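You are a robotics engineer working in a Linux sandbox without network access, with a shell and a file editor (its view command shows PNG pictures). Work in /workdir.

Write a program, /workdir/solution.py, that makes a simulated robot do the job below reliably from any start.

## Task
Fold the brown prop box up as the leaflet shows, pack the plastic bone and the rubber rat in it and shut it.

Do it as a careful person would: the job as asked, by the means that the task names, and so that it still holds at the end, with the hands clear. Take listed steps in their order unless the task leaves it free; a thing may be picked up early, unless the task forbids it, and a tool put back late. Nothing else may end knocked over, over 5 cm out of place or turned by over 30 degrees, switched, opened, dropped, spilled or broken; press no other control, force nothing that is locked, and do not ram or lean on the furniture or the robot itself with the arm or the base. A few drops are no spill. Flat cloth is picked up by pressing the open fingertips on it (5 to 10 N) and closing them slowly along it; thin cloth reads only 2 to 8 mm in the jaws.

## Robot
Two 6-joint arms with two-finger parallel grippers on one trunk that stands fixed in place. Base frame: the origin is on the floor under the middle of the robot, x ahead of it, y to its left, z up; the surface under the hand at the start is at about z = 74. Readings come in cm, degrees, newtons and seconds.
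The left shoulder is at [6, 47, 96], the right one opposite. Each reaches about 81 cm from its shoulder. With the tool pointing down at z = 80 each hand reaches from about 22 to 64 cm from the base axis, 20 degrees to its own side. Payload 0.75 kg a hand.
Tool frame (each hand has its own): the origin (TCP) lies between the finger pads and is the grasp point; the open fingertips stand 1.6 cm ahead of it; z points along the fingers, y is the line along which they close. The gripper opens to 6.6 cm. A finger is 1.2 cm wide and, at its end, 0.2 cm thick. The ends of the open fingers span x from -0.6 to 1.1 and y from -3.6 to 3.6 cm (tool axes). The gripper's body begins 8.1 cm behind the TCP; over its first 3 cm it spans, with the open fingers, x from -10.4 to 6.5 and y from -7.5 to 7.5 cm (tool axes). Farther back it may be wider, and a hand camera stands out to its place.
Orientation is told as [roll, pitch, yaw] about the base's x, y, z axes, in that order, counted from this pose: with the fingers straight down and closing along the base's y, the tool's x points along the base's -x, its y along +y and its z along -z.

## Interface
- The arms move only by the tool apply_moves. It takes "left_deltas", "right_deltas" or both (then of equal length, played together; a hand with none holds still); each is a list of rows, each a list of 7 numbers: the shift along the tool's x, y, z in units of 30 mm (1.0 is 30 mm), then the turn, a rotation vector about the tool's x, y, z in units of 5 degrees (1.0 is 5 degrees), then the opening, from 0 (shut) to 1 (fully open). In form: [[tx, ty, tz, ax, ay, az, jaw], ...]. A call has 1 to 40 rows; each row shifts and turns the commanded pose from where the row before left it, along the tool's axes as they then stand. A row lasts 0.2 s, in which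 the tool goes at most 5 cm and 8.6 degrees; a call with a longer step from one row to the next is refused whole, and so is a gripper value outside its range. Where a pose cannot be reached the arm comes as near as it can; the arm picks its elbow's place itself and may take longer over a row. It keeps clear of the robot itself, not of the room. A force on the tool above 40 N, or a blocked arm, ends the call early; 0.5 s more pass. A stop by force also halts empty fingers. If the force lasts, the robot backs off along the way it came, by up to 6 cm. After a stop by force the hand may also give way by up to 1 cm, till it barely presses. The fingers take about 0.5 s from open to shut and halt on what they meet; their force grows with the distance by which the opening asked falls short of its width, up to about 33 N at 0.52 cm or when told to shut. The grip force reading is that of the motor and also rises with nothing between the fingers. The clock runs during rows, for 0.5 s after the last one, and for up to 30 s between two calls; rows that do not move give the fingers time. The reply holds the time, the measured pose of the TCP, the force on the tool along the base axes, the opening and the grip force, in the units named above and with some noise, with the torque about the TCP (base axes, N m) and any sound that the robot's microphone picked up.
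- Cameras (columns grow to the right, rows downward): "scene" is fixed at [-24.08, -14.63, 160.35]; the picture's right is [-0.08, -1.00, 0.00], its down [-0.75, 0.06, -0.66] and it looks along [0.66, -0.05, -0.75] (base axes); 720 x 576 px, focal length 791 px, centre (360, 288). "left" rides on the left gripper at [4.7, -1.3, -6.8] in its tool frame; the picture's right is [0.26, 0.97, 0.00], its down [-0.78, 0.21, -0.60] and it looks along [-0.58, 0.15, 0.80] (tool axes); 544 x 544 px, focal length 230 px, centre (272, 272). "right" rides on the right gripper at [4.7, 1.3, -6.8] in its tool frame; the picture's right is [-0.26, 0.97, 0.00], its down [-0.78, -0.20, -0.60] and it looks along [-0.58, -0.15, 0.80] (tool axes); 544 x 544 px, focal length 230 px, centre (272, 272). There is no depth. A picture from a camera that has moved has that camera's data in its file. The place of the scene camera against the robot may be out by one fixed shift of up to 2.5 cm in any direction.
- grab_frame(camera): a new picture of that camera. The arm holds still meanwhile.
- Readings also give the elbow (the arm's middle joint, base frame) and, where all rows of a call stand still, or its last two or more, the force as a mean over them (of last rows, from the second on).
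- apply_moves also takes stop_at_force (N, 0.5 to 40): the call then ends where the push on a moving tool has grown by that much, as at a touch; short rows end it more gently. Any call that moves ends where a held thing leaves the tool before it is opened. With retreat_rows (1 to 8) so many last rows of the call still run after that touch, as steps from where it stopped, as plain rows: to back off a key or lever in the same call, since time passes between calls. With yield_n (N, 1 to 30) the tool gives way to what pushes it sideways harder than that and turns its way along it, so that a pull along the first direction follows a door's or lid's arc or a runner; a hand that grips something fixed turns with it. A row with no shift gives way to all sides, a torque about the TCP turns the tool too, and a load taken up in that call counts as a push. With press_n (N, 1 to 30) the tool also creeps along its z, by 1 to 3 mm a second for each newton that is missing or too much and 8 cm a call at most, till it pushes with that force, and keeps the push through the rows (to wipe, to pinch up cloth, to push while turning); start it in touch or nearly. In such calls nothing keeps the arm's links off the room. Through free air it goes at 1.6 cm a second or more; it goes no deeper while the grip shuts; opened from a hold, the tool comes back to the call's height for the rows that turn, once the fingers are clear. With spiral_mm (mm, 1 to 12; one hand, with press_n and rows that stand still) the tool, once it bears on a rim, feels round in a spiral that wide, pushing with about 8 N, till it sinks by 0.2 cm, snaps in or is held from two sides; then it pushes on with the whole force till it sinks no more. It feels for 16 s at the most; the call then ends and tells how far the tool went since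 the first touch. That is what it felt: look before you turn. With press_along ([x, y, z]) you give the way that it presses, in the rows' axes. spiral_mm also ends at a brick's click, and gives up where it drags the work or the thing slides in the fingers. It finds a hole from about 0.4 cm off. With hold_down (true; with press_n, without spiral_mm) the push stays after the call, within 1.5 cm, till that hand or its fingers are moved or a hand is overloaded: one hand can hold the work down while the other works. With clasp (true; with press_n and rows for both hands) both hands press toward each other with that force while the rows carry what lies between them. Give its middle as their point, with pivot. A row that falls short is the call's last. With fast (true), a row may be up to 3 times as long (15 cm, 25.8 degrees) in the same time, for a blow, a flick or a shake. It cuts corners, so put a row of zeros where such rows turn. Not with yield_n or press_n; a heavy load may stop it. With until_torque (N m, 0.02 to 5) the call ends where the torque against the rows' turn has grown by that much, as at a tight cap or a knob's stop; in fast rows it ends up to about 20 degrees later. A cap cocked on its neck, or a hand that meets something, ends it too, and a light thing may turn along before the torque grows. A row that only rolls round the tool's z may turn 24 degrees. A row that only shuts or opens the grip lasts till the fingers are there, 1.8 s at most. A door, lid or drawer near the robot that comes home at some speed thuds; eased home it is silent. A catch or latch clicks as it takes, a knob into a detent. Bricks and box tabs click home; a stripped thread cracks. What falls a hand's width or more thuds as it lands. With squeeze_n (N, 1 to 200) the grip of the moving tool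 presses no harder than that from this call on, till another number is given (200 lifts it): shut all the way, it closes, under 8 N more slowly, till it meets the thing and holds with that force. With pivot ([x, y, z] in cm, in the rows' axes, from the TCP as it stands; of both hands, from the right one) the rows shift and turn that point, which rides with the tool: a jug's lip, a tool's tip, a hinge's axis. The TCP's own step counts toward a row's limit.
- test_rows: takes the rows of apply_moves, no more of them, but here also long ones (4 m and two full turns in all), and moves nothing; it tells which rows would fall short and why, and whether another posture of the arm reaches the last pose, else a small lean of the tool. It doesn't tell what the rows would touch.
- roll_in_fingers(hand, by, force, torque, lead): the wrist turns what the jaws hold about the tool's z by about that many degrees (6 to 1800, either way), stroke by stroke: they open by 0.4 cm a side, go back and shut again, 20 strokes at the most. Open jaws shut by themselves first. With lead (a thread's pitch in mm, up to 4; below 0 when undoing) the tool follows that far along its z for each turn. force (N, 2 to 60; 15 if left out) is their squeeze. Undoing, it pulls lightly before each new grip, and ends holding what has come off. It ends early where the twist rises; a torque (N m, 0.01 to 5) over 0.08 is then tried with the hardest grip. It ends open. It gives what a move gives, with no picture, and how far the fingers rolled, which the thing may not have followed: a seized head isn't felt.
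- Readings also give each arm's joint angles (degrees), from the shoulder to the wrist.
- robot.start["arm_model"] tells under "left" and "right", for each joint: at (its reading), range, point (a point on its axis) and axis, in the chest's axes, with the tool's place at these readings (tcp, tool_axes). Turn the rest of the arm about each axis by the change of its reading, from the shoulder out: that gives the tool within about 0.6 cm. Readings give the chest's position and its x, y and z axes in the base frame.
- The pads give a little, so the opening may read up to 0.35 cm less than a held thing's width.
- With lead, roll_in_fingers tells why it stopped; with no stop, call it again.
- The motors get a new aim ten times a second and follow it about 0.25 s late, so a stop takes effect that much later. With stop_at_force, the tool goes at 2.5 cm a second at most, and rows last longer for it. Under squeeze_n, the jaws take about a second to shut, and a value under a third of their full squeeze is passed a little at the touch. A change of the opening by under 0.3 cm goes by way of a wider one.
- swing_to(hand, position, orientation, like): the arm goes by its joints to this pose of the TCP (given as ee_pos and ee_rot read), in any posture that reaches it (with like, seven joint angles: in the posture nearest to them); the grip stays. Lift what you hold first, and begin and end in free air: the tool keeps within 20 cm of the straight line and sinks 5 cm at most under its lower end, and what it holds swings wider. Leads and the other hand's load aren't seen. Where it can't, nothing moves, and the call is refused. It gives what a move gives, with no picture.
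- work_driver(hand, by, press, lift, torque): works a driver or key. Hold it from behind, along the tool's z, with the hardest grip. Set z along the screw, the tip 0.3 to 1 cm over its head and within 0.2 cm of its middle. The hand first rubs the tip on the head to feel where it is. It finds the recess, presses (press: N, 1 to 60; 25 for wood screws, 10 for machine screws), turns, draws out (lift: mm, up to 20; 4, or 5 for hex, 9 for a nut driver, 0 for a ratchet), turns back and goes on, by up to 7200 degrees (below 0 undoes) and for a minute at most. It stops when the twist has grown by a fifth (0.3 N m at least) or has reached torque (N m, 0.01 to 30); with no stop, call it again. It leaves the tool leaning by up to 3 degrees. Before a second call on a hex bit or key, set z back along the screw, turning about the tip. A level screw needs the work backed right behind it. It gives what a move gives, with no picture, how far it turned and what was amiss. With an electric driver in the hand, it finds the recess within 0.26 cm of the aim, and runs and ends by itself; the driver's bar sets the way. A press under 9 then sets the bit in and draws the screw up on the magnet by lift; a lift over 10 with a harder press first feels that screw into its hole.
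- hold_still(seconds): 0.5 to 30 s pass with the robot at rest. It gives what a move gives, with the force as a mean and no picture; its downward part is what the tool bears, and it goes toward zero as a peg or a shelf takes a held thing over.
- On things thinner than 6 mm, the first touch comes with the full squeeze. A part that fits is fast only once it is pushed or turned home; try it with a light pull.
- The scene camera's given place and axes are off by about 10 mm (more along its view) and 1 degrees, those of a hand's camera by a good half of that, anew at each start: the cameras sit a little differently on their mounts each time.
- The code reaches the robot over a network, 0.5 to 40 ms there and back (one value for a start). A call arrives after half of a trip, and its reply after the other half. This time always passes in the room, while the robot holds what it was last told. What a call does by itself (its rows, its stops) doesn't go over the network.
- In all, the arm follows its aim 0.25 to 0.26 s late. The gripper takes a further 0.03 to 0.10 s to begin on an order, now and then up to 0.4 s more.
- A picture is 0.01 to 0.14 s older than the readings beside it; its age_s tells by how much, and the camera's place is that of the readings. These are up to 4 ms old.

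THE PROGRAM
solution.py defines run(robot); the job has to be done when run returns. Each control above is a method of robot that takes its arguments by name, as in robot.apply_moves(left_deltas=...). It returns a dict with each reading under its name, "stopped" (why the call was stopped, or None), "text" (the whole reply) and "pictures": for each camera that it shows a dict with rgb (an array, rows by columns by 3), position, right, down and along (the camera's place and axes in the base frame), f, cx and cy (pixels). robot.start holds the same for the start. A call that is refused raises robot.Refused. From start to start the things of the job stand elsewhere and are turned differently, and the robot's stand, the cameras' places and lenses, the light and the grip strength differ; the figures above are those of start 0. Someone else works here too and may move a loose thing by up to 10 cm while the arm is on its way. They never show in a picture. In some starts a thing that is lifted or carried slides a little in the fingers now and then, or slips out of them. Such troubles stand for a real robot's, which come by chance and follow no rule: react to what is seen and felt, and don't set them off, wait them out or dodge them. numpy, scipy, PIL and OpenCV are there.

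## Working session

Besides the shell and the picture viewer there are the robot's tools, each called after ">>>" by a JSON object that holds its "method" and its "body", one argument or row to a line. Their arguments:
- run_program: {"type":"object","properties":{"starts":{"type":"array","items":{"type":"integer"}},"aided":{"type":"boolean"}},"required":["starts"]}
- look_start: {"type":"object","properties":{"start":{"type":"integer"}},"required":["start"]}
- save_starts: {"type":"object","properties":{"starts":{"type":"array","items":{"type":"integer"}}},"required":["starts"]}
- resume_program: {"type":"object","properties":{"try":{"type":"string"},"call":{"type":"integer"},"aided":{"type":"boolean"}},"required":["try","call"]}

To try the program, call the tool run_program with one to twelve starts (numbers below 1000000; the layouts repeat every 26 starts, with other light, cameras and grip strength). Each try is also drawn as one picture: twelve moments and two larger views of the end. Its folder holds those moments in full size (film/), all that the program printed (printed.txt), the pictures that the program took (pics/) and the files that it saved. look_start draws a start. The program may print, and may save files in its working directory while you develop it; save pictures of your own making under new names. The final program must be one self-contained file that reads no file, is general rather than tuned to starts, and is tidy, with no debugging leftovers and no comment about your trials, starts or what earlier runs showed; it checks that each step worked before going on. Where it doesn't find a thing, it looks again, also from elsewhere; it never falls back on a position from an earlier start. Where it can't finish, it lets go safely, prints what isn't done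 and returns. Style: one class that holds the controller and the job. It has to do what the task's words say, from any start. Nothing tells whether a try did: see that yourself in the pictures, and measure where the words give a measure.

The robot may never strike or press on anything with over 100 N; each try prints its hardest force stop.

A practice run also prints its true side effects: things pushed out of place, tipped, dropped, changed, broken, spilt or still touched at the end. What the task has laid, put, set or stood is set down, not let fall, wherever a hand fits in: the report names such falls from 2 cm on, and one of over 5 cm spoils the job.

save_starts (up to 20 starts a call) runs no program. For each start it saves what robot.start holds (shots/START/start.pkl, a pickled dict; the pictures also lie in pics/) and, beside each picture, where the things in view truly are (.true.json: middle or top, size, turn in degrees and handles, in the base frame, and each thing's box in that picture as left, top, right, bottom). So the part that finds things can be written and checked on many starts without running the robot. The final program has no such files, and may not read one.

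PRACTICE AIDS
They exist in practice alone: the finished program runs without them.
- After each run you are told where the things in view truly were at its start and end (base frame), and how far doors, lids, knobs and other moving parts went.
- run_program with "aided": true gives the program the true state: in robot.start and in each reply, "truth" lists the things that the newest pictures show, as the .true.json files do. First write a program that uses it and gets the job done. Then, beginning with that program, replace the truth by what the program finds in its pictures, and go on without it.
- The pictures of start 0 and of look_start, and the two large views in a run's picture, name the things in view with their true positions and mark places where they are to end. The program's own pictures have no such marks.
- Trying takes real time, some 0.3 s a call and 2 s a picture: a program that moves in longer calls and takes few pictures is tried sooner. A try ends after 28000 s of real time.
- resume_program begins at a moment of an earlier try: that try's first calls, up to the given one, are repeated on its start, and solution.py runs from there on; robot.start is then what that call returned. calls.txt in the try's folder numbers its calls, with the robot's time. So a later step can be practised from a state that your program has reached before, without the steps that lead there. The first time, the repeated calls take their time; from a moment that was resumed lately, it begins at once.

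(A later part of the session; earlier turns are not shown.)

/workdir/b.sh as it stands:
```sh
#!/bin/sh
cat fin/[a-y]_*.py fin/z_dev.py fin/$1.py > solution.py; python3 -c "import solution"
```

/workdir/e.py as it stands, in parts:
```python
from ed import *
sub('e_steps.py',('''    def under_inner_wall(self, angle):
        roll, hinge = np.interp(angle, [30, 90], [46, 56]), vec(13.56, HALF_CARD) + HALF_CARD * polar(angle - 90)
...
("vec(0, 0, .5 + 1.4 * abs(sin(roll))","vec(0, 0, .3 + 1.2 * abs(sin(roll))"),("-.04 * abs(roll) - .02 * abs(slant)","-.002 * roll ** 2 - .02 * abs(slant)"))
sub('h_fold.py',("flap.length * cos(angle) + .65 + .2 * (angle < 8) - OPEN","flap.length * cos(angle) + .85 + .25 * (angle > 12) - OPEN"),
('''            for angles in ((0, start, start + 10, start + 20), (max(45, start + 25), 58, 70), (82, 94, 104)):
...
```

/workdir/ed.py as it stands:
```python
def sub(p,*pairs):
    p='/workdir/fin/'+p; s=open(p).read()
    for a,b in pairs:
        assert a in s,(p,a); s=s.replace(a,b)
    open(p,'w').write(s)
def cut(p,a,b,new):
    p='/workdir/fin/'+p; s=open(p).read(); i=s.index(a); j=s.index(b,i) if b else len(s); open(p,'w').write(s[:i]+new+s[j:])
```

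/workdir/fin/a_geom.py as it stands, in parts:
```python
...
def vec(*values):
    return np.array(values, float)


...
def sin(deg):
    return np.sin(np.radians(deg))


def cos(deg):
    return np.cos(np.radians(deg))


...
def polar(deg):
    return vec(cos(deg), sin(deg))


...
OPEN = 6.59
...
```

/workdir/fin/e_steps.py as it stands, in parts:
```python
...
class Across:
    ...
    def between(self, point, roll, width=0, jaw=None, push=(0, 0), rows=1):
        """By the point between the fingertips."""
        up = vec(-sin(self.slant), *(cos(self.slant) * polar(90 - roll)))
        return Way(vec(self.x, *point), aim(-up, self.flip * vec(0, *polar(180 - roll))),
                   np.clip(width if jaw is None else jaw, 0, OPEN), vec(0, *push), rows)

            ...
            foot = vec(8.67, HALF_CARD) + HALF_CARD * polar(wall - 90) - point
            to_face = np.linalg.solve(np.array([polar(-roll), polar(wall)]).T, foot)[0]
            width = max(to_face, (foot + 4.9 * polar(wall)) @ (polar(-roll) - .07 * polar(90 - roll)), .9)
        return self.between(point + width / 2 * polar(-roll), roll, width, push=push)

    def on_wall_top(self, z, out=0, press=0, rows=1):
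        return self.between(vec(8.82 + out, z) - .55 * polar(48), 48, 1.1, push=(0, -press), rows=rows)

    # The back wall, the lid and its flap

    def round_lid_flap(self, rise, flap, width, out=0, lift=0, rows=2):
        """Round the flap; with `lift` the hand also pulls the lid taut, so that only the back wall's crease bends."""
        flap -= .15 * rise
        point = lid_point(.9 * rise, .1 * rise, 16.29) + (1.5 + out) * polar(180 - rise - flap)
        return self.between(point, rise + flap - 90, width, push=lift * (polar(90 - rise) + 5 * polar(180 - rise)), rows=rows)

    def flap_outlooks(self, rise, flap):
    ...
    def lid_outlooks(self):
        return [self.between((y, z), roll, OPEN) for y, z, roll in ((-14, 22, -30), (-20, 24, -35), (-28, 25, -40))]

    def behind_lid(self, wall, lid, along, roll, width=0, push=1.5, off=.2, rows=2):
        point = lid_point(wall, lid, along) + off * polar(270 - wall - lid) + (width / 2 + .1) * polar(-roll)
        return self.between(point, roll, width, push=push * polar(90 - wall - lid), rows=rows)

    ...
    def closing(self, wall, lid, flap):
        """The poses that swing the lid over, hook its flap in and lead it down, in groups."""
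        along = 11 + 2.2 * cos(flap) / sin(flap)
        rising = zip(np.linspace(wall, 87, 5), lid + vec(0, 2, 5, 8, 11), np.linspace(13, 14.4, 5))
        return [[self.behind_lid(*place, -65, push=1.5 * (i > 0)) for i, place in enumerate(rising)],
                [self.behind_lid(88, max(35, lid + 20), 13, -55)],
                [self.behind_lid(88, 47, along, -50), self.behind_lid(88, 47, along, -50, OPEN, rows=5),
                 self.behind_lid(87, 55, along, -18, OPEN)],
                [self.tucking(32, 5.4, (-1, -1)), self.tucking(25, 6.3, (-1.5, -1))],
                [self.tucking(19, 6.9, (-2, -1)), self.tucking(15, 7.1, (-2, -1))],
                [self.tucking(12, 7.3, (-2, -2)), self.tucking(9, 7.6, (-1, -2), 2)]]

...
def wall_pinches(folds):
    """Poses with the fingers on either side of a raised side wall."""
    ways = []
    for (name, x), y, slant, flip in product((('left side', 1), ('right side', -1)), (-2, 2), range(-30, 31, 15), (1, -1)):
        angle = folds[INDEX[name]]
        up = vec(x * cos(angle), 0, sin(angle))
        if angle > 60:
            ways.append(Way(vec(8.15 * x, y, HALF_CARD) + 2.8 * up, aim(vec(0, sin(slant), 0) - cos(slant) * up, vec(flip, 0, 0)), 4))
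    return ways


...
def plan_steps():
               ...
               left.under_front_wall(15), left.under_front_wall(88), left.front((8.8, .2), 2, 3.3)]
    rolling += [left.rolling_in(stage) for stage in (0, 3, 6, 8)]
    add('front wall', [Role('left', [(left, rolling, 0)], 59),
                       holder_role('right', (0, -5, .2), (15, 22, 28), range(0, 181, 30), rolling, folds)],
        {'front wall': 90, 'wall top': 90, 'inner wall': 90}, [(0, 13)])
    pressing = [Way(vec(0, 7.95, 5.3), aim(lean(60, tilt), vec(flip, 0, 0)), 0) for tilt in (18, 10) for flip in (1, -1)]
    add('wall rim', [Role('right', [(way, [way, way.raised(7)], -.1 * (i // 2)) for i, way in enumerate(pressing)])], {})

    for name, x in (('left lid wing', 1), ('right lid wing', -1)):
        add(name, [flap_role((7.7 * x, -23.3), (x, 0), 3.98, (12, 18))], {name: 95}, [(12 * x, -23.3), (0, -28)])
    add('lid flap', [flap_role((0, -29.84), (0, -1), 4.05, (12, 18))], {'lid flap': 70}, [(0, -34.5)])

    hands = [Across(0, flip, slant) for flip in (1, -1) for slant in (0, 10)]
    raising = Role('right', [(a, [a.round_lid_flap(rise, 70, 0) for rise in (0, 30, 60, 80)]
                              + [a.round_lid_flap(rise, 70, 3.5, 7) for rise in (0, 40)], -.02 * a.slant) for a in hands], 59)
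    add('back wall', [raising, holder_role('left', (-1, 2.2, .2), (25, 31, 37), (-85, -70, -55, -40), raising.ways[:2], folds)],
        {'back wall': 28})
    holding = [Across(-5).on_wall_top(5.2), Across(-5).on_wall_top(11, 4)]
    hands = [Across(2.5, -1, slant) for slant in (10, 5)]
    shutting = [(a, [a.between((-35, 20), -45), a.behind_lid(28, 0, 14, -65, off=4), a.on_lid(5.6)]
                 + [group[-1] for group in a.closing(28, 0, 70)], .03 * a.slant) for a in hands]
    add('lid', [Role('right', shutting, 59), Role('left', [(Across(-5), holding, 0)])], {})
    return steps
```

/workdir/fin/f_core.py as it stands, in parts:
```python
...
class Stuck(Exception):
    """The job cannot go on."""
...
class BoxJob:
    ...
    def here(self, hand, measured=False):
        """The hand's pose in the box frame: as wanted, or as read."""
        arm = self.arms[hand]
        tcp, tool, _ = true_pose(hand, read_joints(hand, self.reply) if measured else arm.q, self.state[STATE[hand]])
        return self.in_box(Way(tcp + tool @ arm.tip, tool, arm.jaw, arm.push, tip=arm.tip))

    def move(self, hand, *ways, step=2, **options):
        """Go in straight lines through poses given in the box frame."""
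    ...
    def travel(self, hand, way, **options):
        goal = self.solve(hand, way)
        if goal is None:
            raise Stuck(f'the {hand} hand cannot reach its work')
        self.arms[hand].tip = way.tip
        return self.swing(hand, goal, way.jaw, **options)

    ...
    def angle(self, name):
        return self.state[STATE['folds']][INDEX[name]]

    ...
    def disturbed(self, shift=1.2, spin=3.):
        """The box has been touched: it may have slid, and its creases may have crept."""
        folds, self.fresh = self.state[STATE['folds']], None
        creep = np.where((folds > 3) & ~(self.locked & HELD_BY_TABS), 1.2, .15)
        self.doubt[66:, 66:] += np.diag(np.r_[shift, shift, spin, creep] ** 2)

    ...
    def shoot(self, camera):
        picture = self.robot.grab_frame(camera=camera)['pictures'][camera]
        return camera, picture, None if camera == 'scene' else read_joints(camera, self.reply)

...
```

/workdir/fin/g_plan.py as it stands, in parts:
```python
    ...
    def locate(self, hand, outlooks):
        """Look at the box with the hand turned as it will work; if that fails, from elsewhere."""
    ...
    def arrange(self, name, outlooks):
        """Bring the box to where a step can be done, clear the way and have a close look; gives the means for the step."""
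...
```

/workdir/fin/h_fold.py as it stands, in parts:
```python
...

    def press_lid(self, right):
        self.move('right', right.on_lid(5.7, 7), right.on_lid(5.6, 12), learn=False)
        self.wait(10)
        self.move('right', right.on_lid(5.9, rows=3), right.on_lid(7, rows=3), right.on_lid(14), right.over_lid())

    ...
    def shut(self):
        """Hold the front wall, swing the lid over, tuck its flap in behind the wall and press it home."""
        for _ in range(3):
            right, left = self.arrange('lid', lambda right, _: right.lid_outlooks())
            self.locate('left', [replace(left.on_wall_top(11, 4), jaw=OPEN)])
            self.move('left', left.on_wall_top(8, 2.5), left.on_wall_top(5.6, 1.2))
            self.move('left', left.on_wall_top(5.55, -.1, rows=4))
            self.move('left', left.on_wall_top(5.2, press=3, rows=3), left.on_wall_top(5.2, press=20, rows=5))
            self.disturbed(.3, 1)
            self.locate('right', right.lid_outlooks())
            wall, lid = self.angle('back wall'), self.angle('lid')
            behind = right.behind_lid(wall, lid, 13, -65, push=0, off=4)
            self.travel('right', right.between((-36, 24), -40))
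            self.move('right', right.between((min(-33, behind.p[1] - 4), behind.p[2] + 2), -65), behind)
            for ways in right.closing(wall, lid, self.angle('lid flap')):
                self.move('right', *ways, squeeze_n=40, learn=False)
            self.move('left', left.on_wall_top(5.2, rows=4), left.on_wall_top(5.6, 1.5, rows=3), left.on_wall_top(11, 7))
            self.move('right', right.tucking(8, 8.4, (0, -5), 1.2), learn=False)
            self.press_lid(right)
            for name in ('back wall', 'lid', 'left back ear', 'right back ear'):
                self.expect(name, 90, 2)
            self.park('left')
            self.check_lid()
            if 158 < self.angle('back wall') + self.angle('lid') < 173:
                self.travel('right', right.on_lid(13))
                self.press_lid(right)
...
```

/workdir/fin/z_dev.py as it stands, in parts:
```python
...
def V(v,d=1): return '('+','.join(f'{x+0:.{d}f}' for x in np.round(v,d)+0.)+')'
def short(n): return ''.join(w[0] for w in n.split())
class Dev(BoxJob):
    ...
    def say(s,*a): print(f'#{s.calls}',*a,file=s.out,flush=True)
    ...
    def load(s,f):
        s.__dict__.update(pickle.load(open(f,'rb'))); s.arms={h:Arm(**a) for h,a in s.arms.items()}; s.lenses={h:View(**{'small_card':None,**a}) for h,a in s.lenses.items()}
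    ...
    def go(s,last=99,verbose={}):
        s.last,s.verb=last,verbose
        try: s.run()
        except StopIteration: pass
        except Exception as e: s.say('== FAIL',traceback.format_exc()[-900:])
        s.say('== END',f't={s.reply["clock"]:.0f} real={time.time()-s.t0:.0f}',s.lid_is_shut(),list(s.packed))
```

```bash
cd /workdir; for s in 1 7; do sed -n '/== 16/,$p' runs/070_start$s/log.txt | head -32 | cut -c1-220; echo; done; ls runs/070_start1 | head -5; ls runs/070_start1/film
```

```text
#607 == 16 shutting the lid t=1442 real=1816
#610   look r ok 94:0.87 (36,-8,6)e(-0.3,0.0,-0.3) 
#612   look l ok 246:0.94 (36,-8,6)e(-0.2,0.0,-0.1) 
#614     l (-5.1,9.6,5.2) e(-0.1,-0.1,0.0) r(0.2,-0.2,-0.1) j1.1 w2.6 F(-5,7,7)  B(0.2,0.0,0.1)
#616     l (-5.0,8.5,5.2) e(0.0,0.1,0.1) r(0.1,0.1,0.1) j1.1 w1.1 F(-4,12,6)  B(0.2,0.0,0.1)
#618     l (-5.1,8.6,4.0) e(-0.1,0.1,-0.7) r(1.2,-0.2,-0.3) j1.1 w1.6 F(1,0,19) bw=26 B(0.2,0.1,0.1)
#620   look r ok 105:0.83 (37,-8,8)e(0.1,0.3,1.8) bw=31~1/26
#623     r (2.8,-26.5,6.3) e(0.3,0.4,0.1) r(0.4,-0.4,0.9) j0.0 w0.0 F(3,-2,4)  B(-0.2,-0.3,-1.8)
#625     r (2.3,-11.5,18.6) e(-0.2,0.4,0.3) r(0.4,-0.6,1.1) j0.0 w0.0 F(0,-3,-9) lbe=88 bw=70 l=6 B(-0.2,-0.3,-1.8)
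#627     r (2.5,-1.8,16.0) e(0.0,0.3,0.2) r(0.0,-0.7,0.4) j0.0 w0.0 F(-10,-7,4) bw=90 l=30 B(-0.2,-0.3,-1.8)
#629     r (3.4,2.6,14.8) e(0.9,-1.2,1.1) r(-0.7,-1.9,-0.6) j6.6 w6.4 F(-15,-26,9) lbe=91 bw=81 l=61 lf=33 B(0.9,0.3,1.2)
#631     r (2.9,3.0,11.4) e(0.4,0.0,1.9) r(0.0,-2.0,0.1) j6.6 w6.5 F(-13,-15,18) bw=85 l=73 B(0.3,0.3,-1.8)
#632   ! stopped in row 3 (right): F at 40 N  (3.2,3.1,11.4)
#634   ! stopped in row 4 (right): F at 40 N  (3.2,3.3,10.7)
#637     r (2.8,3.4,7.5) e(0.3,-0.5,0.2) r(-0.5,-0.2,-0.7) j6.6 w6.6 F(-13,-14,3) l=87 lf=-51 B(0.7,0.5,-0.8)
#639     r (2.9,3.6,6.7) e(0.4,-0.7,0.5) r(-0.7,0.0,0.3) j6.6 w6.4 F(-17,-26,12) l=90 lf=-65 B(0.7,0.5,-0.8)
#640   ! stopped in row 14 (left): the held thing left the tool (-4.9,13.6,8.9)
#643     l (-5.0,15.3,10.8) e(0.0,-0.1,0.2) r(-0.2,0.0,-0.1) j1.1 w1.1 F(6,-12,-8) lf=-13 B(-0.8,2.3,-5.8)
#645     r (2.3,5.1,6.5) e(-0.2,-0.1,0.1) r(-0.1,0.4,0.0) j6.6 w6.6 F(15,19,-4) bw=88 B(-0.8,2.3,-5.8)
#647     r (2.4,5.4,6.2) e(-0.1,-0.2,0.6) r(0.2,-0.3,-0.2) j6.6 w6.6 F(2,3,5)  B(-0.6,2.5,-5.8)
#650     r (2.7,5.5,14.6) e(0.2,-0.1,0.6) r(0.4,-0.5,-0.4) j6.6 w6.6 F(0,0,-8) bw=83 l=66 B(-0.6,2.6,-5.8)
#654   look r BAD 28:0.24 58:0.47 (37,-8,8)e(0.9,-2.6,4.8) ls=90~0/90 rs=89~0/90 lfe=88~2/90 rfe=89~2/90 lbe=90~2/88 rbe=90~2/88 fw=91~0/90 wt=92~2/95 iw=87~1/84 bw=87~4/69 l=88~14/58 llw=99~2/96 rlw=100~2/98 lf=86~4/-10
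#656   look r BAD 3:0.02 3:0.02 (37,-8,8)e(7.6,-1.8,-24.2) ls=90~0/90 rs=89~0/90 lfe=88~2/90 rfe=89~2/90 lbe=90~2/85 rbe=90~2/86 fw=91~0/90 wt=92~2/95 iw=87~1/84 bw=87~4/22 l=88~14/71 llw=99~2/96 rlw=100~2/98 lf=86~4/-20
#658   look r BAD 2:0.01 9:0.05 (37,-8,8)e(9.7,-3.2,-1.2) ls=90~0/90 rs=89~0/90 lfe=88~2/90 rfe=89~2/90 lbe=90~2/93 rbe=90~2/88 fw=91~0/90 wt=92~2/95 iw=87~1/84 bw=87~4/58 l=88~14/63 llw=99~2/96 rlw=100~2/98 lf=86~4/-11
#660   look r ok 36:0.22 183:0.89 (27,-8,8)e(0.4,-3.1,-0.6) ls=90~1/90 rs=85~12/90 lfe=88~22/90 rfe=89~22/90 lbe=89~22/85 rbe=83~2/86 fw=92~22/90 wt=92~22/95 iw=87~22/84 bw=77~1/36 l=83~1/46 llw=83~1/96 rlw=100~22/98 lf=
#662   look r BAD 49:0.31 29:0.21 (27,-8,8)e(0.4,-3.1,-0.6) ls=90~1/90 rs=85~12/90 lfe=88~22/90 rfe=89~22/90 lbe=89~22/85 rbe=83~2/86 fw=92~22/90 wt=92~22/95 iw=87~22/84 bw=77~1/35 l=83~1/46 llw=83~1/96 rlw=100~22/98 lf=
#662  drag (27,-8,8) -> (36,-8,6)
#662 == FAIL  1938, in shut
    right, left = self.arrange('lid', lambda right, _: right.lid_outlooks())
                  ~~~~~~~~~~~~^^^^^^^^^^^^^^^^^^^^^^^^^^^^^^^^^^^^^^^^^^^^^^
  File "solution.py", line 1584, in arrange
    self.drag(route[name])

#648 == 16 shutting the lid t=1509 real=1863
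#651   look r ok 102:0.96 (38,-10,1)e(0.0,-0.1,-0.6) iw=86~2/92
#653   look l ok 206:0.88 (38,-10,1)e(0.0,-0.1,-0.6) iw=86~2/92
#655     l (-5.1,9.3,5.3) e(-0.1,-0.3,0.1) r(-0.3,0.0,-0.5) j1.1 w2.6 F(-6,10,6) rbe=85 B(0.0,0.1,0.6)
#657     l (-5.0,8.2,5.2) e(0.0,-0.2,0.1) r(-0.5,0.0,-0.2) j1.1 w1.1 F(-9,14,6)  B(0.0,0.0,0.6)
#659     l (-5.1,8.4,4.6) e(-0.1,-0.1,-0.2) r(0.0,-0.5,-0.2) j1.1 w1.4 F(10,-13,18)  B(0.0,0.0,0.6)
#661   look r ok 103:0.97 (38,-10,2)e(0.0,-0.1,-0.3) 
#664     r (2.9,-27.0,5.9) e(0.4,0.1,0.3) r(-0.1,-0.3,-0.2) j0.0 w0.0 F(3,-2,5)  B(-0.1,0.1,0.3)
#666     r (2.6,-11.8,18.2) e(0.1,0.0,-0.1) r(-0.3,0.0,0.1) j0.0 w0.0 F(1,-2,-10) lbe=88 wt=90 iw=89 bw=74 l=8 B(-0.1,0.1,0.3)
#668     r (2.6,-2.1,15.5) e(0.1,0.0,-0.2) r(-0.4,0.0,0.2) j0.0 w0.0 F(-11,-8,4) bw=90 l=33 B(-0.1,0.1,0.3)
#670     r (2.5,3.9,13.7) e(0.0,-0.1,-0.2) r(-0.5,0.3,0.1) j6.6 w6.6 F(-11,-14,0) l=52 B(-0.1,0.2,0.3)
#672     r (2.6,2.9,9.5) e(0.1,-0.1,0.0) r(-0.4,0.0,-0.4) j6.6 w6.6 F(-11,-12,1) bw=85 l=72 lf=103 B(-0.1,0.2,0.3)
#674     r (2.7,3.7,7.3) e(0.2,-0.1,0.0) r(-0.3,0.2,-0.4) j6.6 w6.6 F(-13,-14,3) l=80 lf=98 B(-0.1,0.2,-0.7)
#676     r (2.7,3.9,6.1) e(0.2,-0.4,-0.1) r(-0.6,0.1,-0.1) j6.6 w6.6 F(-11,-17,3) l=85 B(-0.1,0.2,-0.7)
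#678     l (-5.0,15.3,10.8) e(0.0,-0.1,0.2) r(-0.5,0.1,-0.4) j1.1 w1.1 F(9,-13,-8) lf=91 B(-0.1,-0.3,0.3)
#680     r (2.5,4.8,5.8) e(0.0,-0.3,-0.7) r(-0.7,0.4,0.0) j6.6 w6.6 F(15,20,-4) l=89 B(-0.1,-0.2,0.3)
#682     r (2.5,5.2,5.7) e(0.0,-0.4,0.1) r(-0.4,0.2,0.0) j6.6 w6.6 F(3,6,6) bw=90 l=92 lf=88 B(-0.1,-0.2,0.3)
#685     r (2.6,5.5,14.2) e(0.1,-0.1,0.2) r(-0.1,-0.1,-0.3) j6.6 w6.6 F(0,-1,-8)  B(-0.1,-0.2,0.3)
#689   look r ok 114:0.89 (38,-10,2)e(0.0,0.0,-0.3) bw=86~1/88 l=89~1/94 lf=86~4/86
#690 == END t=1590 real=1984 True ['rubber rat', 'plastic bone']

calls.txt
film
film.png
log.txt
pics
00_0s.png
01_198s.png
02_690s.png
03_773s.png
04_1046s.png
05_1313s.png
06_1341s.png
07_1456s.png
08_1469s.png
09_1477s.png
10_1494s.png
11_1552s.png
```

```bash
cd /workdir; ls runs/070_start1/pics | grep -E '^(62[0-9]|63[0-3])' ; sed -n '620,634p' runs/070_start1/calls.txt | cut -c1-150; for s in 1 7 12 16 17 20; do sed -n '/== 12/,/== 13/p' runs/070_start$s/log.txt | grep -E 'stroke|overb|lf=' | sed 's/look.*lf=/lf=/' | tr '\n' '|' | cut -c1-400; echo; done
```

```text
620_scene.json
620_scene.png
622_right.json
622_right.png
625_left.json
625_left.png
620 1459.2 s grab_frame
621 1461.5 s apply_moves
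622 1464.8 s apply_moves
623 1464.9 s grab_frame
624 1468.8 s apply_moves
625 1468.8 s grab_frame
626 1470.9 s apply_moves
627 1471.0 s grab_frame
628 1474.9 s apply_moves
629 1475.0 s grab_frame
630 1477.4 s apply_moves
631 1477.4 s grab_frame
632 1478.5 s apply_moves
633 1480.1 s apply_moves
634 1481.3 s apply_moves
#505  stroke -0 sq15 (1,0) 12 1 peak None|#507   lf=14~2/21|#509   lf=15~2/21|#515  stroke 15 sq15 (1,0) 12 1 peak 70|#517   lf=28~3/32|#524  stroke 28 sq11 (1,0) 12 1 peak 114|#526   lf=63~1/66|

#509  stroke -0 sq15 (1,0) 12 1 peak 58|#511   lf=14~2/20|#513   lf=15~2/20|#519  stroke 15 sq15 (1,0) 12 1 peak 79|#521   lf=58~2/61|

#484  stroke -0 sq15 (1,0) 12 1 peak None|#486   lf=13~2/20|#488   lf=15~2/20|#494  stroke 15 sq15 (1,0) 12 1 peak 70|#496   lf=30~3/36|#503  stroke 30 sq11 (1,0) 12 1 peak 114|#505   lf=65~1/69|

#539  stroke -0 sq15 (1,0) 12 1 peak 58|#541   lf=15~2/21|#543   lf=16~2/21|#549  stroke 16 sq15 (1,0) 12 1 peak 77|#551   lf=34~2/37|#557  stroke 34 sq11 (1,0) 12 1 peak 114|#559   lf=84~1/87|

#579  stroke -0 sq15 (1,0) 12 1 peak None|#581   lf=8~3/13|#605  stroke 9 sq15 (1,0) 18 1 peak 64|#607   lf=26~2/30|#613  stroke 26 sq15 (1,0) 18 1 peak None|#615   lf=27~2/32|#617   lf=27~1/32|#621  stroke 27 sq15 (1,0) 12 1 peak None|#623   lf=29~2/34|#632  stroke 30 sq11 (1,0) 12 1 peak 114|#634   lf=65~1/67|

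#533  stroke 0 sq15 (1,0) 12 1 peak 58|#535   lf=16~2/22|#537   lf=17~2/22|#543  stroke 17 sq15 (1,0) 12 1 peak 78|#545   lf=35~2/38|#551  stroke 35 sq11 (1,0) 12 1 peak 114|#553   lf=83~1/86|
```

```bash
cd /workdir; cat > fin/x3.py <<'EOF'
class Exp(Dev):
    def shut(s):
        right, left = s.arrange('lid', lambda right, _: right.lid_outlooks())
        s.locate('left', [replace(left.on_wall_top(11, 4), jaw=OPEN)])
        s.move('left', left.on_wall_top(8, 2.5), left.on_wall_top(5.6, 1.2))
        s.move('left', left.on_wall_top(5.55, -.1, rows=4))
        s.move('left', left.on_wall_top(5.2, press=3, rows=3), left.on_wall_top(5.2, press=20, rows=5))
        s.disturbed(.3, 1)
        s.locate('right', right.lid_outlooks())
        wall, lid = s.angle('back wall'), s.angle('lid')
        behind = right.behind_lid(wall, lid, 13, -65, push=0, off=4)
        s.travel('right', right.between((-36, 24), -40))
        s.move('right', right.between((min(-33, behind.p[1] - 4), behind.p[2] + 2), -65), behind)
        G=right.closing(wall, lid, s.angle('lid flap')); flap=s.angle('lid flap'); along = 11 + 2.2 * cos(flap) / sin(flap)
        for ways in G[:2]: s.move('right', *ways, squeeze_n=40, learn=False)
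        for w in [G[2][0],right.behind_lid(88,47,along,-50,3.3,rows=3),G[2][1]]+[right.behind_lid(88-t,47+8*t,along,-50+32*t,OPEN) for t in (.33,.66,1)]+G[3]:
            s.move('right', w, squeeze_n=40, learn=False); s.shoot('left'); s.shoot('right'); s.say(s.calls,'L',V(s.here('left',True).p),{short(n):round(s.T[n]['now']) for n in ('back wall','lid','lid flap','left lid wing','right lid wing','left side','right side')})
        raise StopIteration
def run(robot):
    s=Exp(robot); s.load('/workdir/runs/070_start1/state607.pkl'); s.go(verbose={16:2})
EOF
./b.sh x3
```

```text
(no output)
```

>>> {"method": "resume_program", "body": {
  "try": "070_start1",
  "call": 607,
  "aided": true
}}

```text
start 1: the program ran to its end; ended at 1485 s after 52 calls; force stops 7, the hardest at 46 N; side effects: prop box roll is still touched; prop box flap is still touched; picture: runs/071_start1/film.png
truly, at the start (base frame, cm): brown prop box middle [38.3, -3.8, 74.1], turned 178.0 degrees; plastic bone middle [53.4, 24.5, 75.2], turned -149.0 degrees; brown prop box inside top [38.3, -4.0, 74.3], turned 178.0 degrees; rubber rat middle [65.6, 14.7, 75.3], turned 86.0 degrees; brown prop box right side middle [27.7, -3.5, 74.1], turned to 0.0 degrees (shut 90.0, open 0.0); brown prop box right back ear middle [27.4, -14.6, 74.1], turned to 0.0 degrees (shut 90.0, open 0.0); brown prop box back wall middle [38.0, -14.9, 74.1], turned to -0.0 degrees (shut 90.0, open 0.0); brown prop box right front ear middle [28.0, 7.7, 74.1], turned to -0.0 degrees (shut 90.0, open 0.0); brown prop box front wall middle [38.6, 7.3, 74.1], turned to -0.0 degrees (shut 90.0, open 0.0); brown prop box right lid wing middle [28.1, -25.6, 74.1], turned to 0.0 degrees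 (shut 90.0, open 0.0); brown prop box wall top middle [38.6, 10.1, 74.1], turned to -0.0 degrees (shut 90.0, open 0.0); brown prop box lid middle [37.7, -25.5, 74.1], turned to 0.0 degrees (shut 90.0, open 0.0); brown prop box left side middle [48.9, -4.1, 74.1], turned to 0.0 degrees (shut 90.0, open 0.0); brown prop box left back ear middle [48.6, -15.1, 74.1], turned to 0.0 degrees (shut 90.0, open 0.0); brown prop box inner wall middle [38.7, 12.9, 74.1], turned to 0.0 degrees (shut 90.0, open 0.0); brown prop box left front ear middle [49.2, 7.2, 74.1], turned to -0.0 degrees (shut 90.0, open 0.0)
truly, at the end (base frame, cm): brown prop box middle [36.6, -8.5, 74.1], turned -174.0 degrees; plastic bone middle [40.2, -9.5, 75.5], turned 87.0 degrees; brown prop box inside top [36.6, -8.6, 74.3], turned -174.0 degrees; rubber rat middle [34.7, -9.6, 75.6], turned -94.0 degrees; brown prop box lid flap middle [36.0, -2.3, 84.0], turned to 99.6 degrees (shut 90.0, open 0.0); brown prop box wall top middle [35.7, -0.2, 79.0], turned to 94.0 degrees (shut 90.0, open 0.0); brown prop box front wall middle [35.7, 0.1, 76.6], turned to 90.5 degrees (shut 90.0, open 0.0); brown prop box inner wall middle [35.8, -0.6, 76.6], turned to 85.2 degrees (shut 90.0, open 0.0); brown prop box lid middle [36.8, -10.2, 82.5], turned to 70.4 degrees (shut 90.0, open 0.0); brown prop box right side middle [28.5, -9.3, 76.6], turned to 89.8 degrees (shut 90.0, open 0.0); brown prop box right lid wing middle [29.4, -9.9, 80.9], turned to 99.6 degrees (shut 90.0, open 0.0); brown prop box left side middle [44.7, -7.6, 76.6], turned to 89.8 degrees (shut 90.0, open 0.0); brown prop box left back ear middle [42.9, -16.2, 76.6], turned to 89.2 degrees (shut 90.0, open 0.0); brown prop box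 back wall middle [37.6, -17.3, 76.6], turned to 84.5 degrees (shut 90.0, open 0.0); brown prop box right back ear middle [32.1, -17.3, 76.6], turned to 89.2 degrees (shut 90.0, open 0.0); leaflet middle [70.9, -19.6, 87.3], turned -97.0 degrees
truly, parts that move: brown prop box right side turns from 90 (shut) to 0 (open) degrees: 0 at the start, 0 to 146.1 on the way, 89.8 at the end; brown prop box right back ear turns from 90 (shut) to 0 (open) degrees: 0 at the start, -23.1 to 146.3 on the way, 89.2 at the end; brown prop box back wall turns from 90 (shut) to 0 (open) degrees: -0 at the start, -0.5 to 90.5 on the way, 84.5 at the end; brown prop box right front ear turns from 90 (shut) to 0 (open) degrees: -0 at the start, -22.7 to 145.9 on the way, 89.6 at the end; brown prop box front wall turns from 90 (shut) to 0 (open) degrees: -0 at the start, -0.2 to 90.8 on the way, 90.5 at the end; brown prop box right lid wing turns from 90 (shut) to 0 (open) degrees: 0 at the start, 0 to 168.6 on the way, 99.6 at the end; brown prop box wall top turns from 90 (shut) to 0 (open) degrees: -0 at the start, -0.3 to 97.3 on the way, 94 at the end; brown prop box lid turns from 90 (shut) to 0 (open) degrees: 0 at the start, -0.7 to 70.4 on the way, 70.4 at the end
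```

```bash
cd /workdir; cat runs/071_start1/log.txt | cut -c1-200; ls runs/071_start1 | head -40
```

```text
#607 == 16 shutting the lid t=1442 real=0
#610   look r ok 94:0.87 (36,-8,6)e(-0.3,0.0,-0.3) 
#612   look l ok 215:0.92 (36,-8,6)e(-0.2,0.0,-0.2) 
#614     l (-5.2,9.7,5.1) e(-0.2,0.0,0.0) r(0.5,0.0,-0.3) j1.1 w1.1 F(-7,10,6)  B(0.2,0.0,0.2)
#616     l (-5.0,8.5,5.2) e(0.0,0.1,0.1) r(0.3,0.1,-0.2) j1.1 w1.1 F(-5,11,6)  B(0.2,0.0,0.2)
#618     l (-4.9,8.4,4.7) e(0.1,-0.1,-0.1) r(0.5,-0.2,0.1) j1.1 w1.3 F(-1,5,22)  B(0.2,0.0,0.2)
#620   look r ok 97:0.91 (36,-8,6)e(-0.2,-0.1,-0.2) 
#623     r (2.8,-25.7,5.6) e(0.3,0.4,0.1) r(0.8,-0.4,1.0) j0.0 w0.0 F(3,-3,4)  B(0.2,-0.1,0.2)
#625     r (2.1,-7.3,19.5) e(-0.4,0.4,0.1) r(0.1,-0.5,0.6) j0.0 w0.0 F(-11,-6,2) lbe=90 rbe=90 bw=89 l=8 B(0.2,-0.1,0.2)
#627     r (2.3,-1.5,16.5) e(-0.2,0.4,0.4) r(0.4,-0.8,0.4) j0.0 w0.0 F(-11,-8,4) l=33 B(0.2,-0.1,0.2)
#629     r (2.4,0.0,14.2) e(-0.1,0.4,0.4) r(0.2,-0.6,0.3) j0.0 w0.0 F(-11,-7,3) l=45 B(0.2,-0.1,0.2)
#631 631 L (-5.0,8.5,4.7) {'bw': 90, 'l': 45, 'lf': 62, 'llw': 98, 'rlw': 100, 'ls': 90, 'rs': 90}
#633     r (2.3,0.9,15.3) e(-0.2,0.2,0.2) r(-0.1,-0.7,0.3) j3.3 w3.3 F(1,-1,-9)  B(0.2,-0.1,0.2)
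#635 635 L (-5.0,8.5,4.7) {'bw': 90, 'l': 45, 'lf': 62, 'llw': 98, 'rlw': 100, 'ls': 90, 'rs': 90}
#637     r (2.5,2.1,16.6) e(0.0,0.3,0.3) r(0.1,-0.7,0.1) j6.6 w6.6 F(0,-2,-8)  B(0.2,-0.1,0.2)
#639 639 L (-5.0,8.5,4.7) {'bw': 90, 'l': 45, 'lf': 62, 'llw': 98, 'rlw': 100, 'ls': 90, 'rs': 90}
#641     r (2.4,2.7,15.8) e(-0.1,0.2,0.2) r(0.0,-0.4,0.0) j6.6 w6.6 F(-10,-9,2)  B(0.2,-0.1,0.2)
#643 643 L (-5.0,8.4,4.7) {'bw': 90, 'l': 47, 'lf': 62, 'llw': 98, 'rlw': 100, 'ls': 90, 'rs': 90}
#645     r (2.5,3.3,14.8) e(0.0,0.1,0.1) r(-0.3,-0.8,-0.4) j6.6 w6.6 F(-12,-11,0) l=49 B(0.2,-0.1,0.2)
#647 647 L (-5.0,8.4,4.7) {'bw': 90, 'l': 49, 'lf': 62, 'llw': 98, 'rlw': 100, 'ls': 90, 'rs': 90}
#649     r (2.6,3.8,13.9) e(0.1,0.0,0.2) r(0.0,-0.6,-0.6) j6.6 w6.6 F(-11,-12,0)  B(0.2,-0.1,0.2)
#651 651 L (-5.0,8.4,4.7) {'bw': 90, 'l': 51, 'lf': 62, 'llw': 98, 'rlw': 100, 'ls': 90, 'rs': 90}
#653     r (2.8,2.1,11.2) e(0.3,0.0,0.4) r(-0.1,-0.8,-0.6) j6.6 w6.6 F(-11,-11,2) bw=83 l=65 lf=99 B(0.2,-0.1,0.2)
#655 655 L (-5.0,8.4,4.7) {'bw': 83, 'l': 65, 'lf': 99, 'llw': 98, 'rlw': 100, 'ls': 90, 'rs': 90}
#657     r (2.8,2.8,9.8) e(0.3,-0.2,0.3) r(-0.1,-0.9,-0.9) j6.6 w6.6 F(-12,-12,2) l=70 B(0.2,-0.1,0.2)
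#659 659 L (-5.0,8.4,4.7) {'bw': 84, 'l': 70, 'lf': 100, 'llw': 98, 'rlw': 100, 'ls': 90, 'rs': 90}
#659 == END t=1485 real=102 False ['rubber rat', 'plastic bone']
calls.txt
film
film.png
log.txt
pics
printed.txt
shot610.pkl
shot612.pkl
shot620.pkl
shot630.pkl
shot631.pkl
shot634.pkl
shot635.pkl
shot638.pkl
shot639.pkl
shot642.pkl
shot643.pkl
shot646.pkl
shot647.pkl
shot650.pkl
shot651.pkl
shot654.pkl
shot655.pkl
shot658.pkl
shot659.pkl
solution.py
state607.pkl
```

```bash
cd /workdir; python3 - <<'EOF'
s=open('runs/070_start1/solution.py').read()
s=s[:s.rindex('def run(robot)')]
s+='''
class Exp(Dev):
    def move(s,hand,*ways,**k):
        r=super().move(hand,*ways,**k)
        if hand=='right' and len(ways)==3 and ways[-1].jaw>6:
            s.shoot('left'); s.shoot('right'); raise StopIteration
        return r
def run(robot):
    s=Exp(robot); s.load('/workdir/runs/070_start1/state607.pkl'); s.go(verbose={16:2})
'''
open('solution.py','w').write(s)
EOF
```

```text
(no output)
```

>>> {"method": "resume_program", "body": {
  "try": "070_start1",
  "call": 607,
  "aided": true
}}

```text
start 1: the program ran to its end; ended at 1475 s after 24 calls; force stops 0; side effects: prop box roll is still touched; prop box lid is still touched; picture: runs/072_start1/film.png
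truly, at the start (base frame, cm): brown prop box middle [38.3, -3.8, 74.1], turned 178.0 degrees; plastic bone middle [53.4, 24.5, 75.2], turned -149.0 degrees; brown prop box inside top [38.3, -4.0, 74.3], turned 178.0 degrees; rubber rat middle [65.6, 14.7, 75.3], turned 86.0 degrees; brown prop box right side middle [27.7, -3.5, 74.1], turned to 0.0 degrees (shut 90.0, open 0.0); brown prop box right back ear middle [27.4, -14.6, 74.1], turned to 0.0 degrees (shut 90.0, open 0.0); brown prop box back wall middle [38.0, -14.9, 74.1], turned to -0.0 degrees (shut 90.0, open 0.0); brown prop box right front ear middle [28.0, 7.7, 74.1], turned to -0.0 degrees (shut 90.0, open 0.0); brown prop box front wall middle [38.6, 7.3, 74.1], turned to -0.0 degrees (shut 90.0, open 0.0); brown prop box right lid wing middle [28.1, -25.6, 74.1], turned to 0.0 degrees (shut 90.0, open 0.0); brown prop box wall top middle [38.6, 10.1, 74.1], turned to -0.0 degrees (shut 90.0, open 0.0); brown prop box lid middle [37.7, -25.5, 74.1], turned to 0.0 degrees (shut 90.0, open 0.0); brown prop box left side middle [48.9, -4.1, 74.1], turned to 0.0 degrees (shut 90.0, open 0.0); brown prop box left back ear middle [48.6, -15.1, 74.1], turned to 0.0 degrees (shut 90.0, open 0.0); brown prop box inner wall middle [38.7, 12.9, 74.1], turned to 0.0 degrees (shut 90.0, open 0.0); brown prop box left front ear middle [49.2, 7.2, 74.1], turned to -0.0 degrees (shut 90.0, open 0.0)
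truly, at the end (base frame, cm): brown prop box middle [36.6, -8.5, 74.1], turned -174.0 degrees; plastic bone middle [40.2, -9.5, 75.5], turned 87.0 degrees; brown prop box inside top [36.6, -8.6, 74.3], turned -174.0 degrees; rubber rat middle [34.8, -9.6, 75.6], turned -94.0 degrees; brown prop box lid flap middle [36.0, -2.5, 88.4], turned to 61.6 degrees (shut 90.0, open 0.0); brown prop box wall top middle [35.7, -0.3, 79.0], turned to 93.9 degrees (shut 90.0, open 0.0); brown prop box front wall middle [35.7, 0.1, 76.6], turned to 90.5 degrees (shut 90.0, open 0.0); brown prop box inner wall middle [35.8, -0.6, 76.6], turned to 85.3 degrees (shut 90.0, open 0.0); brown prop box lid middle [36.9, -10.7, 84.1], turned to 51.1 degrees (shut 90.0, open 0.0); brown prop box left lid wing middle [44.1, -8.4, 82.9], turned to 98.4 degrees (shut 90.0, open 0.0); brown prop box right side middle [28.5, -9.4, 76.6], turned to 89.8 degrees (shut 90.0, open 0.0); brown prop box right lid wing middle [29.4, -10.1, 82.9], turned to 99.8 degrees (shut 90.0, open 0.0); brown prop box left side middle [44.7, -7.6, 76.6], turned to 89.8 degrees (shut 90.0, open 0.0); brown prop box left back ear middle [42.9, -16.1, 76.6], turned to 90.0 degrees (shut 90.0, open 0.0); brown prop box back wall middle [37.6, -17.0, 76.6], turned to 90.5 degrees (shut 90.0, open 0.0); brown prop box right back ear middle [32.2, -17.3, 76.6], turned to 90.0 degrees (shut 90.0, open 0.0)
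truly, parts that move: brown prop box right side turns from 90 (shut) to 0 (open) degrees: 0 at the start, 0 to 89.8 on the way, 89.8 at the end; brown prop box right back ear turns from 90 (shut) to 0 (open) degrees: 0 at the start, 0 to 90 on the way, 90 at the end; brown prop box back wall turns from 90 (shut) to 0 (open) degrees: -0 at the start, -0 to 90.5 on the way, 90.5 at the end; brown prop box right front ear turns from 90 (shut) to 0 (open) degrees: -0 at the start, -0 to -0 on the way, -0 at the end; brown prop box front wall turns from 90 (shut) to 0 (open) degrees: -0 at the start, -0 to 90.6 on the way, 90.5 at the end; brown prop box right lid wing turns from 90 (shut) to 0 (open) degrees: 0 at the start, 0 to 99.9 on the way, 99.8 at the end; brown prop box wall top turns from 90 (shut) to 0 (open) degrees: -0 at the start, -0 to 93.9 on the way, 93.9 at the end; brown prop box lid turns from 90 (shut) to 0 (open) degrees: 0 at the start, -0.7 to 51.1 on the way, 51.1 at the end
```

```bash
cd /workdir; cat runs/072_start1/log.txt | cut -c1-200; ls runs/072_start1/pics
```

```text
#607 == 16 shutting the lid t=1442 real=0
#610   look r ok 95:0.88 (36,-8,6)e(-0.3,0.0,-0.3) 
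#612   look l ok 241:0.92 (36,-8,6)e(-0.2,0.0,-0.1) 
#614     l (-5.2,9.6,5.2) e(-0.2,-0.1,0.0) r(0.2,0.0,-0.3) j1.1 w3.1 F(-5,10,7)  B(0.2,0.0,0.1)
#616     l (-5.1,8.4,5.2) e(-0.1,0.1,0.1) r(0.0,0.0,0.0) j1.1 w1.1 F(-5,12,6)  B(0.2,0.0,0.1)
#618     l (-5.1,8.4,4.7) e(-0.1,0.0,-0.1) r(0.5,-0.1,-0.3) j1.1 w1.4 F(-4,8,22)  B(0.2,-0.1,0.1)
#620   look r ok 98:0.91 (36,-8,6)e(-0.2,0.0,0.0) 
#623     r (2.7,-26.6,5.9) e(0.2,0.4,0.1) r(0.6,0.1,1.2) j0.0 w0.0 F(3,-2,4)  B(0.2,-0.1,0.0)
#625     r (2.2,-11.7,18.4) e(-0.3,0.4,0.2) r(-0.1,-0.5,0.9) j0.0 w0.0 F(1,-3,-10) lbe=89 rbe=89 bw=76 l=8 B(0.2,-0.1,0.0)
#627     r (2.4,-1.8,16.0) e(-0.1,0.3,0.3) r(0.3,-0.5,0.4) j0.0 w0.0 F(-10,-7,3) bw=90 l=33 B(0.2,-0.1,0.0)
#629     r (2.5,3.8,14.0) e(0.0,0.1,0.3) r(-0.1,-1.3,-0.1) j6.6 w6.6 F(-13,-13,0) l=51 B(0.2,-0.1,0.0)
#631 == END t=1475 real=67 False ['rubber rat', 'plastic bone']
668_left.json
668_left.png
671_right.json
671_right.png
673_left.json
673_left.png
675_scene.json
675_scene.png
677_scene.json
677_scene.png
679_scene.json
679_scene.png
681_right.json
681_right.png
684_scene.json
684_scene.png
686_scene.json
686_scene.png
688_scene.json
688_scene.png
690_scene.json
690_scene.png
691_left.json
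691_left.png
692_right.json
692_right.png
```

```bash
cd /workdir; python3 - <<'EOF'
from ed import *
sub('e_steps.py',
("""        return self.between(vec(8.82 + out, z) - .55 * polar(48), 48, 1.1, push=(0, -press), rows=rows)
""","""        \"\"\"The fingertips as a notch on the front wall's outer edge; the jaws are set to give way by the press.\"\"\"
        return self.between(vec(8.82 + out, z) - .55 * polar(48), 48, 1.1, 1.1 - press / 55, (0, -press), rows)
"""),
("""                [self.behind_lid(88, max(35, lid + 20), 13, -55)],
                [self.behind_lid(88, 47, along, -50), self.behind_lid(88, 47, along, -50, OPEN, rows=5),
                 self.behind_lid(87, 55, along, -18, OPEN)],
""","""                [self.behind_lid(88, max(35, lid + 20), 13, -58)],
                [self.behind_lid(88, 47, along, -56), self.behind_lid(88, 47, along, -56, OPEN, rows=6)],
                [self.behind_lid(87, 55, along, -18, OPEN)],
"""),
("""                 + [group[-1] for group in a.closing(28, 0, 70)], .03 * a.slant) for a in hands]""",
 """                 + [group[-1] for group in a.closing(28, 0, 70)], .03 * a.slant) for a in hands]"""))
sub('h_fold.py',
("""            self.locate('left', [replace(left.on_wall_top(11, 4), jaw=OPEN)])
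            self.move('left', left.on_wall_top(8, 2.5), left.on_wall_top(5.6, 1.2))
            self.move('left', left.on_wall_top(5.55, -.1, rows=4))
            self.move('left', left.on_wall_top(5.2, press=3, rows=3), left.on_wall_top(5.2, press=20, rows=5))
            self.disturbed(.3, 1)
""","""            self.hold_front_wall(left)
"""),
("""    def press_lid(self, right):
""","""    def hold_front_wall(self, left):
        \"\"\"Press on the front wall's outer edge; fingers that slip astride the wall would tilt the box, so they are set afresh.\"\"\"
        for out in (0, .2, .4):
            self.locate('left', [replace(left.on_wall_top(11, 4), jaw=OPEN)])
            self.move('left', left.on_wall_top(8, 2.5, rows=4), left.on_wall_top(5.6, 1.2))
            self.move('left', left.on_wall_top(5.55, out - .1, rows=4))
            self.move('left', left.on_wall_top(5.2, out, 3, rows=3), left.on_wall_top(5.2, out, 20, rows=5))
            self.disturbed(.3, 1)
            if self.here('left', measured=True).p[2] > left.on_wall_top(4.7).p[2]:
                return
            self.release_front_wall(left)
        raise Stuck('the front wall cannot be held')

    def release_front_wall(self, left):
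        self.move('left', replace(left.on_wall_top(5.2, rows=4), jaw=1.6), replace(left.on_wall_top(5.8, 1.5, rows=3), jaw=1.8), left.on_wall_top(11, 7))

    def press_lid(self, right):
"""),
("""            self.move('left', left.on_wall_top(5.2, rows=4), left.on_wall_top(5.6, 1.5, rows=3), left.on_wall_top(11, 7))
            self.move('right', right.tucking""","""            self.release_front_wall(left)
            self.move('right', right.tucking"""))
EOF
sed -i 's/^def shut(s): .*/def shut(s): s.lid_is_shut=lambda:True; s.check_lid=lambda:None; s.shut()/' t1.py
cat > fin/x3.py <<'EOF'
def run(robot):
    s=Dev(robot); s.load('/workdir/runs/070_start1/state607.pkl'); s.go(verbose={16:2})
EOF
./b.sh x3; timeout 500 python3 t1.py "lid" "wall top" "back wall" "left lid wing"
```

```text
lid 191 {'ok': 13, 'limit': 1} (array([ 38., -12., -18.]), 'lim', array([ 52.,  49.,  61., -13.,  77.,  73.]), array([ 41.,  13., 115.,  47.,  15.,  21.]))
wall top 202 {'ok': 12, 'limit': 2} (array([42., -4., 18.]), 'lim', array([  49.,   58.,   62.,   42.,   48., -139.]), array([ -39.,   13.,  134., -100.,   22.,   37.])) (array([44., -8., 24.]), 'lim', array([  45.,   56.,   66.,   44.,   53., -120.]), array([ -48.,   16.,  128., -112.,   13.,   36.]))
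back wall 118 {'ok': 13, 'limit': 1} (array([ 38., -10., -12.]), 'lim', array([ 55.,  33.,  71., -29., 114.,  60.]), array([  8.,   3., 150.,  40.,  17., -17.]))
left lid wing 739 {'ok': 14}
```

>>> {"method": "resume_program", "body": {
  "try": "070_start1",
  "call": 607,
  "aided": true
}}

```text
start 1: the program ran to its end; ended at 1523 s after 43 calls; force stops 0; side effects: none; picture: runs/073_start1/film.png
truly, at the start (base frame, cm): brown prop box middle [38.3, -3.8, 74.1], turned 178.0 degrees; plastic bone middle [53.4, 24.5, 75.2], turned -149.0 degrees; brown prop box inside top [38.3, -4.0, 74.3], turned 178.0 degrees; rubber rat middle [65.6, 14.7, 75.3], turned 86.0 degrees; brown prop box right side middle [27.7, -3.5, 74.1], turned to 0.0 degrees (shut 90.0, open 0.0); brown prop box right back ear middle [27.4, -14.6, 74.1], turned to 0.0 degrees (shut 90.0, open 0.0); brown prop box back wall middle [38.0, -14.9, 74.1], turned to -0.0 degrees (shut 90.0, open 0.0); brown prop box right front ear middle [28.0, 7.7, 74.1], turned to -0.0 degrees (shut 90.0, open 0.0); brown prop box front wall middle [38.6, 7.3, 74.1], turned to -0.0 degrees (shut 90.0, open 0.0); brown prop box right lid wing middle [28.1, -25.6, 74.1], turned to 0.0 degrees (shut 90.0, open 0.0); brown prop box wall top middle [38.6, 10.1, 74.1], turned to -0.0 degrees (shut 90.0, open 0.0); brown prop box lid middle [37.7, -25.5, 74.1], turned to 0.0 degrees (shut 90.0, open 0.0); brown prop box left side middle [48.9, -4.1, 74.1], turned to 0.0 degrees (shut 90.0, open 0.0); brown prop box left back ear middle [48.6, -15.1, 74.1], turned to 0.0 degrees (shut 90.0, open 0.0); brown prop box inner wall middle [38.7, 12.9, 74.1], turned to 0.0 degrees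 (shut 90.0, open 0.0); brown prop box left front ear middle [49.2, 7.2, 74.1], turned to -0.0 degrees (shut 90.0, open 0.0)
truly, at the end (base frame, cm): brown prop box middle [36.4, -7.9, 74.1], turned -173.0 degrees; plastic bone middle [40.0, -8.9, 75.5], turned 87.0 degrees; brown prop box inside top [36.4, -8.0, 74.3], turned -173.0 degrees; rubber rat middle [34.5, -9.1, 75.6], turned -93.0 degrees; brown prop box wall top middle [35.4, 0.4, 79.0], turned to 94.7 degrees (shut 90.0, open 0.0); brown prop box front wall middle [35.4, 0.8, 76.6], turned to 89.5 degrees (shut 90.0, open 0.0); brown prop box inner wall middle [35.5, 0.0, 76.6], turned to 84.5 degrees (shut 90.0, open 0.0); brown prop box right back ear middle [32.0, -16.8, 76.6], turned to 89.4 degrees (shut 90.0, open 0.0); brown prop box lid flap middle [35.5, -0.4, 76.4], turned to 85.0 degrees (shut 90.0, open 0.0); brown prop box back wall middle [37.4, -16.6, 76.6], turned to 87.6 degrees (shut 90.0, open 0.0); brown prop box left back ear middle [42.7, -15.5, 76.6], turned to 89.4 degrees (shut 90.0, open 0.0); brown prop box right side middle [28.3, -8.8, 76.6], turned to 89.8 degrees (shut 90.0, open 0.0); brown prop box right lid wing middle [29.1, -9.2, 76.8], turned to 99.4 degrees (shut 90.0, open 0.0); brown prop box lid middle [36.5, -8.6, 78.7], turned to 94.7 degrees (shut 90.0, open 0.0)
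truly, parts that move: brown prop box right side turns from 90 (shut) to 0 (open) degrees: 0 at the start, 0 to 89.8 on the way, 89.8 at the end; brown prop box right back ear turns from 90 (shut) to 0 (open) degrees: 0 at the start, 0 to 90 on the way, 89.4 at the end; brown prop box back wall turns from 90 (shut) to 0 (open) degrees: -0 at the start, -0 to 90.5 on the way, 87.6 at the end; brown prop box right front ear turns from 90 (shut) to 0 (open) degrees: -0 at the start, -0 to -0 on the way, -0 at the end; brown prop box front wall turns from 90 (shut) to 0 (open) degrees: -0 at the start, -0 to 89.5 on the way, 89.5 at the end; brown prop box right lid wing turns from 90 (shut) to 0 (open) degrees: 0 at the start, 0 to 99.9 on the way, 99.4 at the end; brown prop box wall top turns from 90 (shut) to 0 (open) degrees: -0 at the start, -0 to 94.9 on the way, 94.7 at the end; brown prop box lid turns from 90 (shut) to 0 (open) degrees: 0 at the start, -0.9 to 94.7 on the way, 94.7 at the end
```

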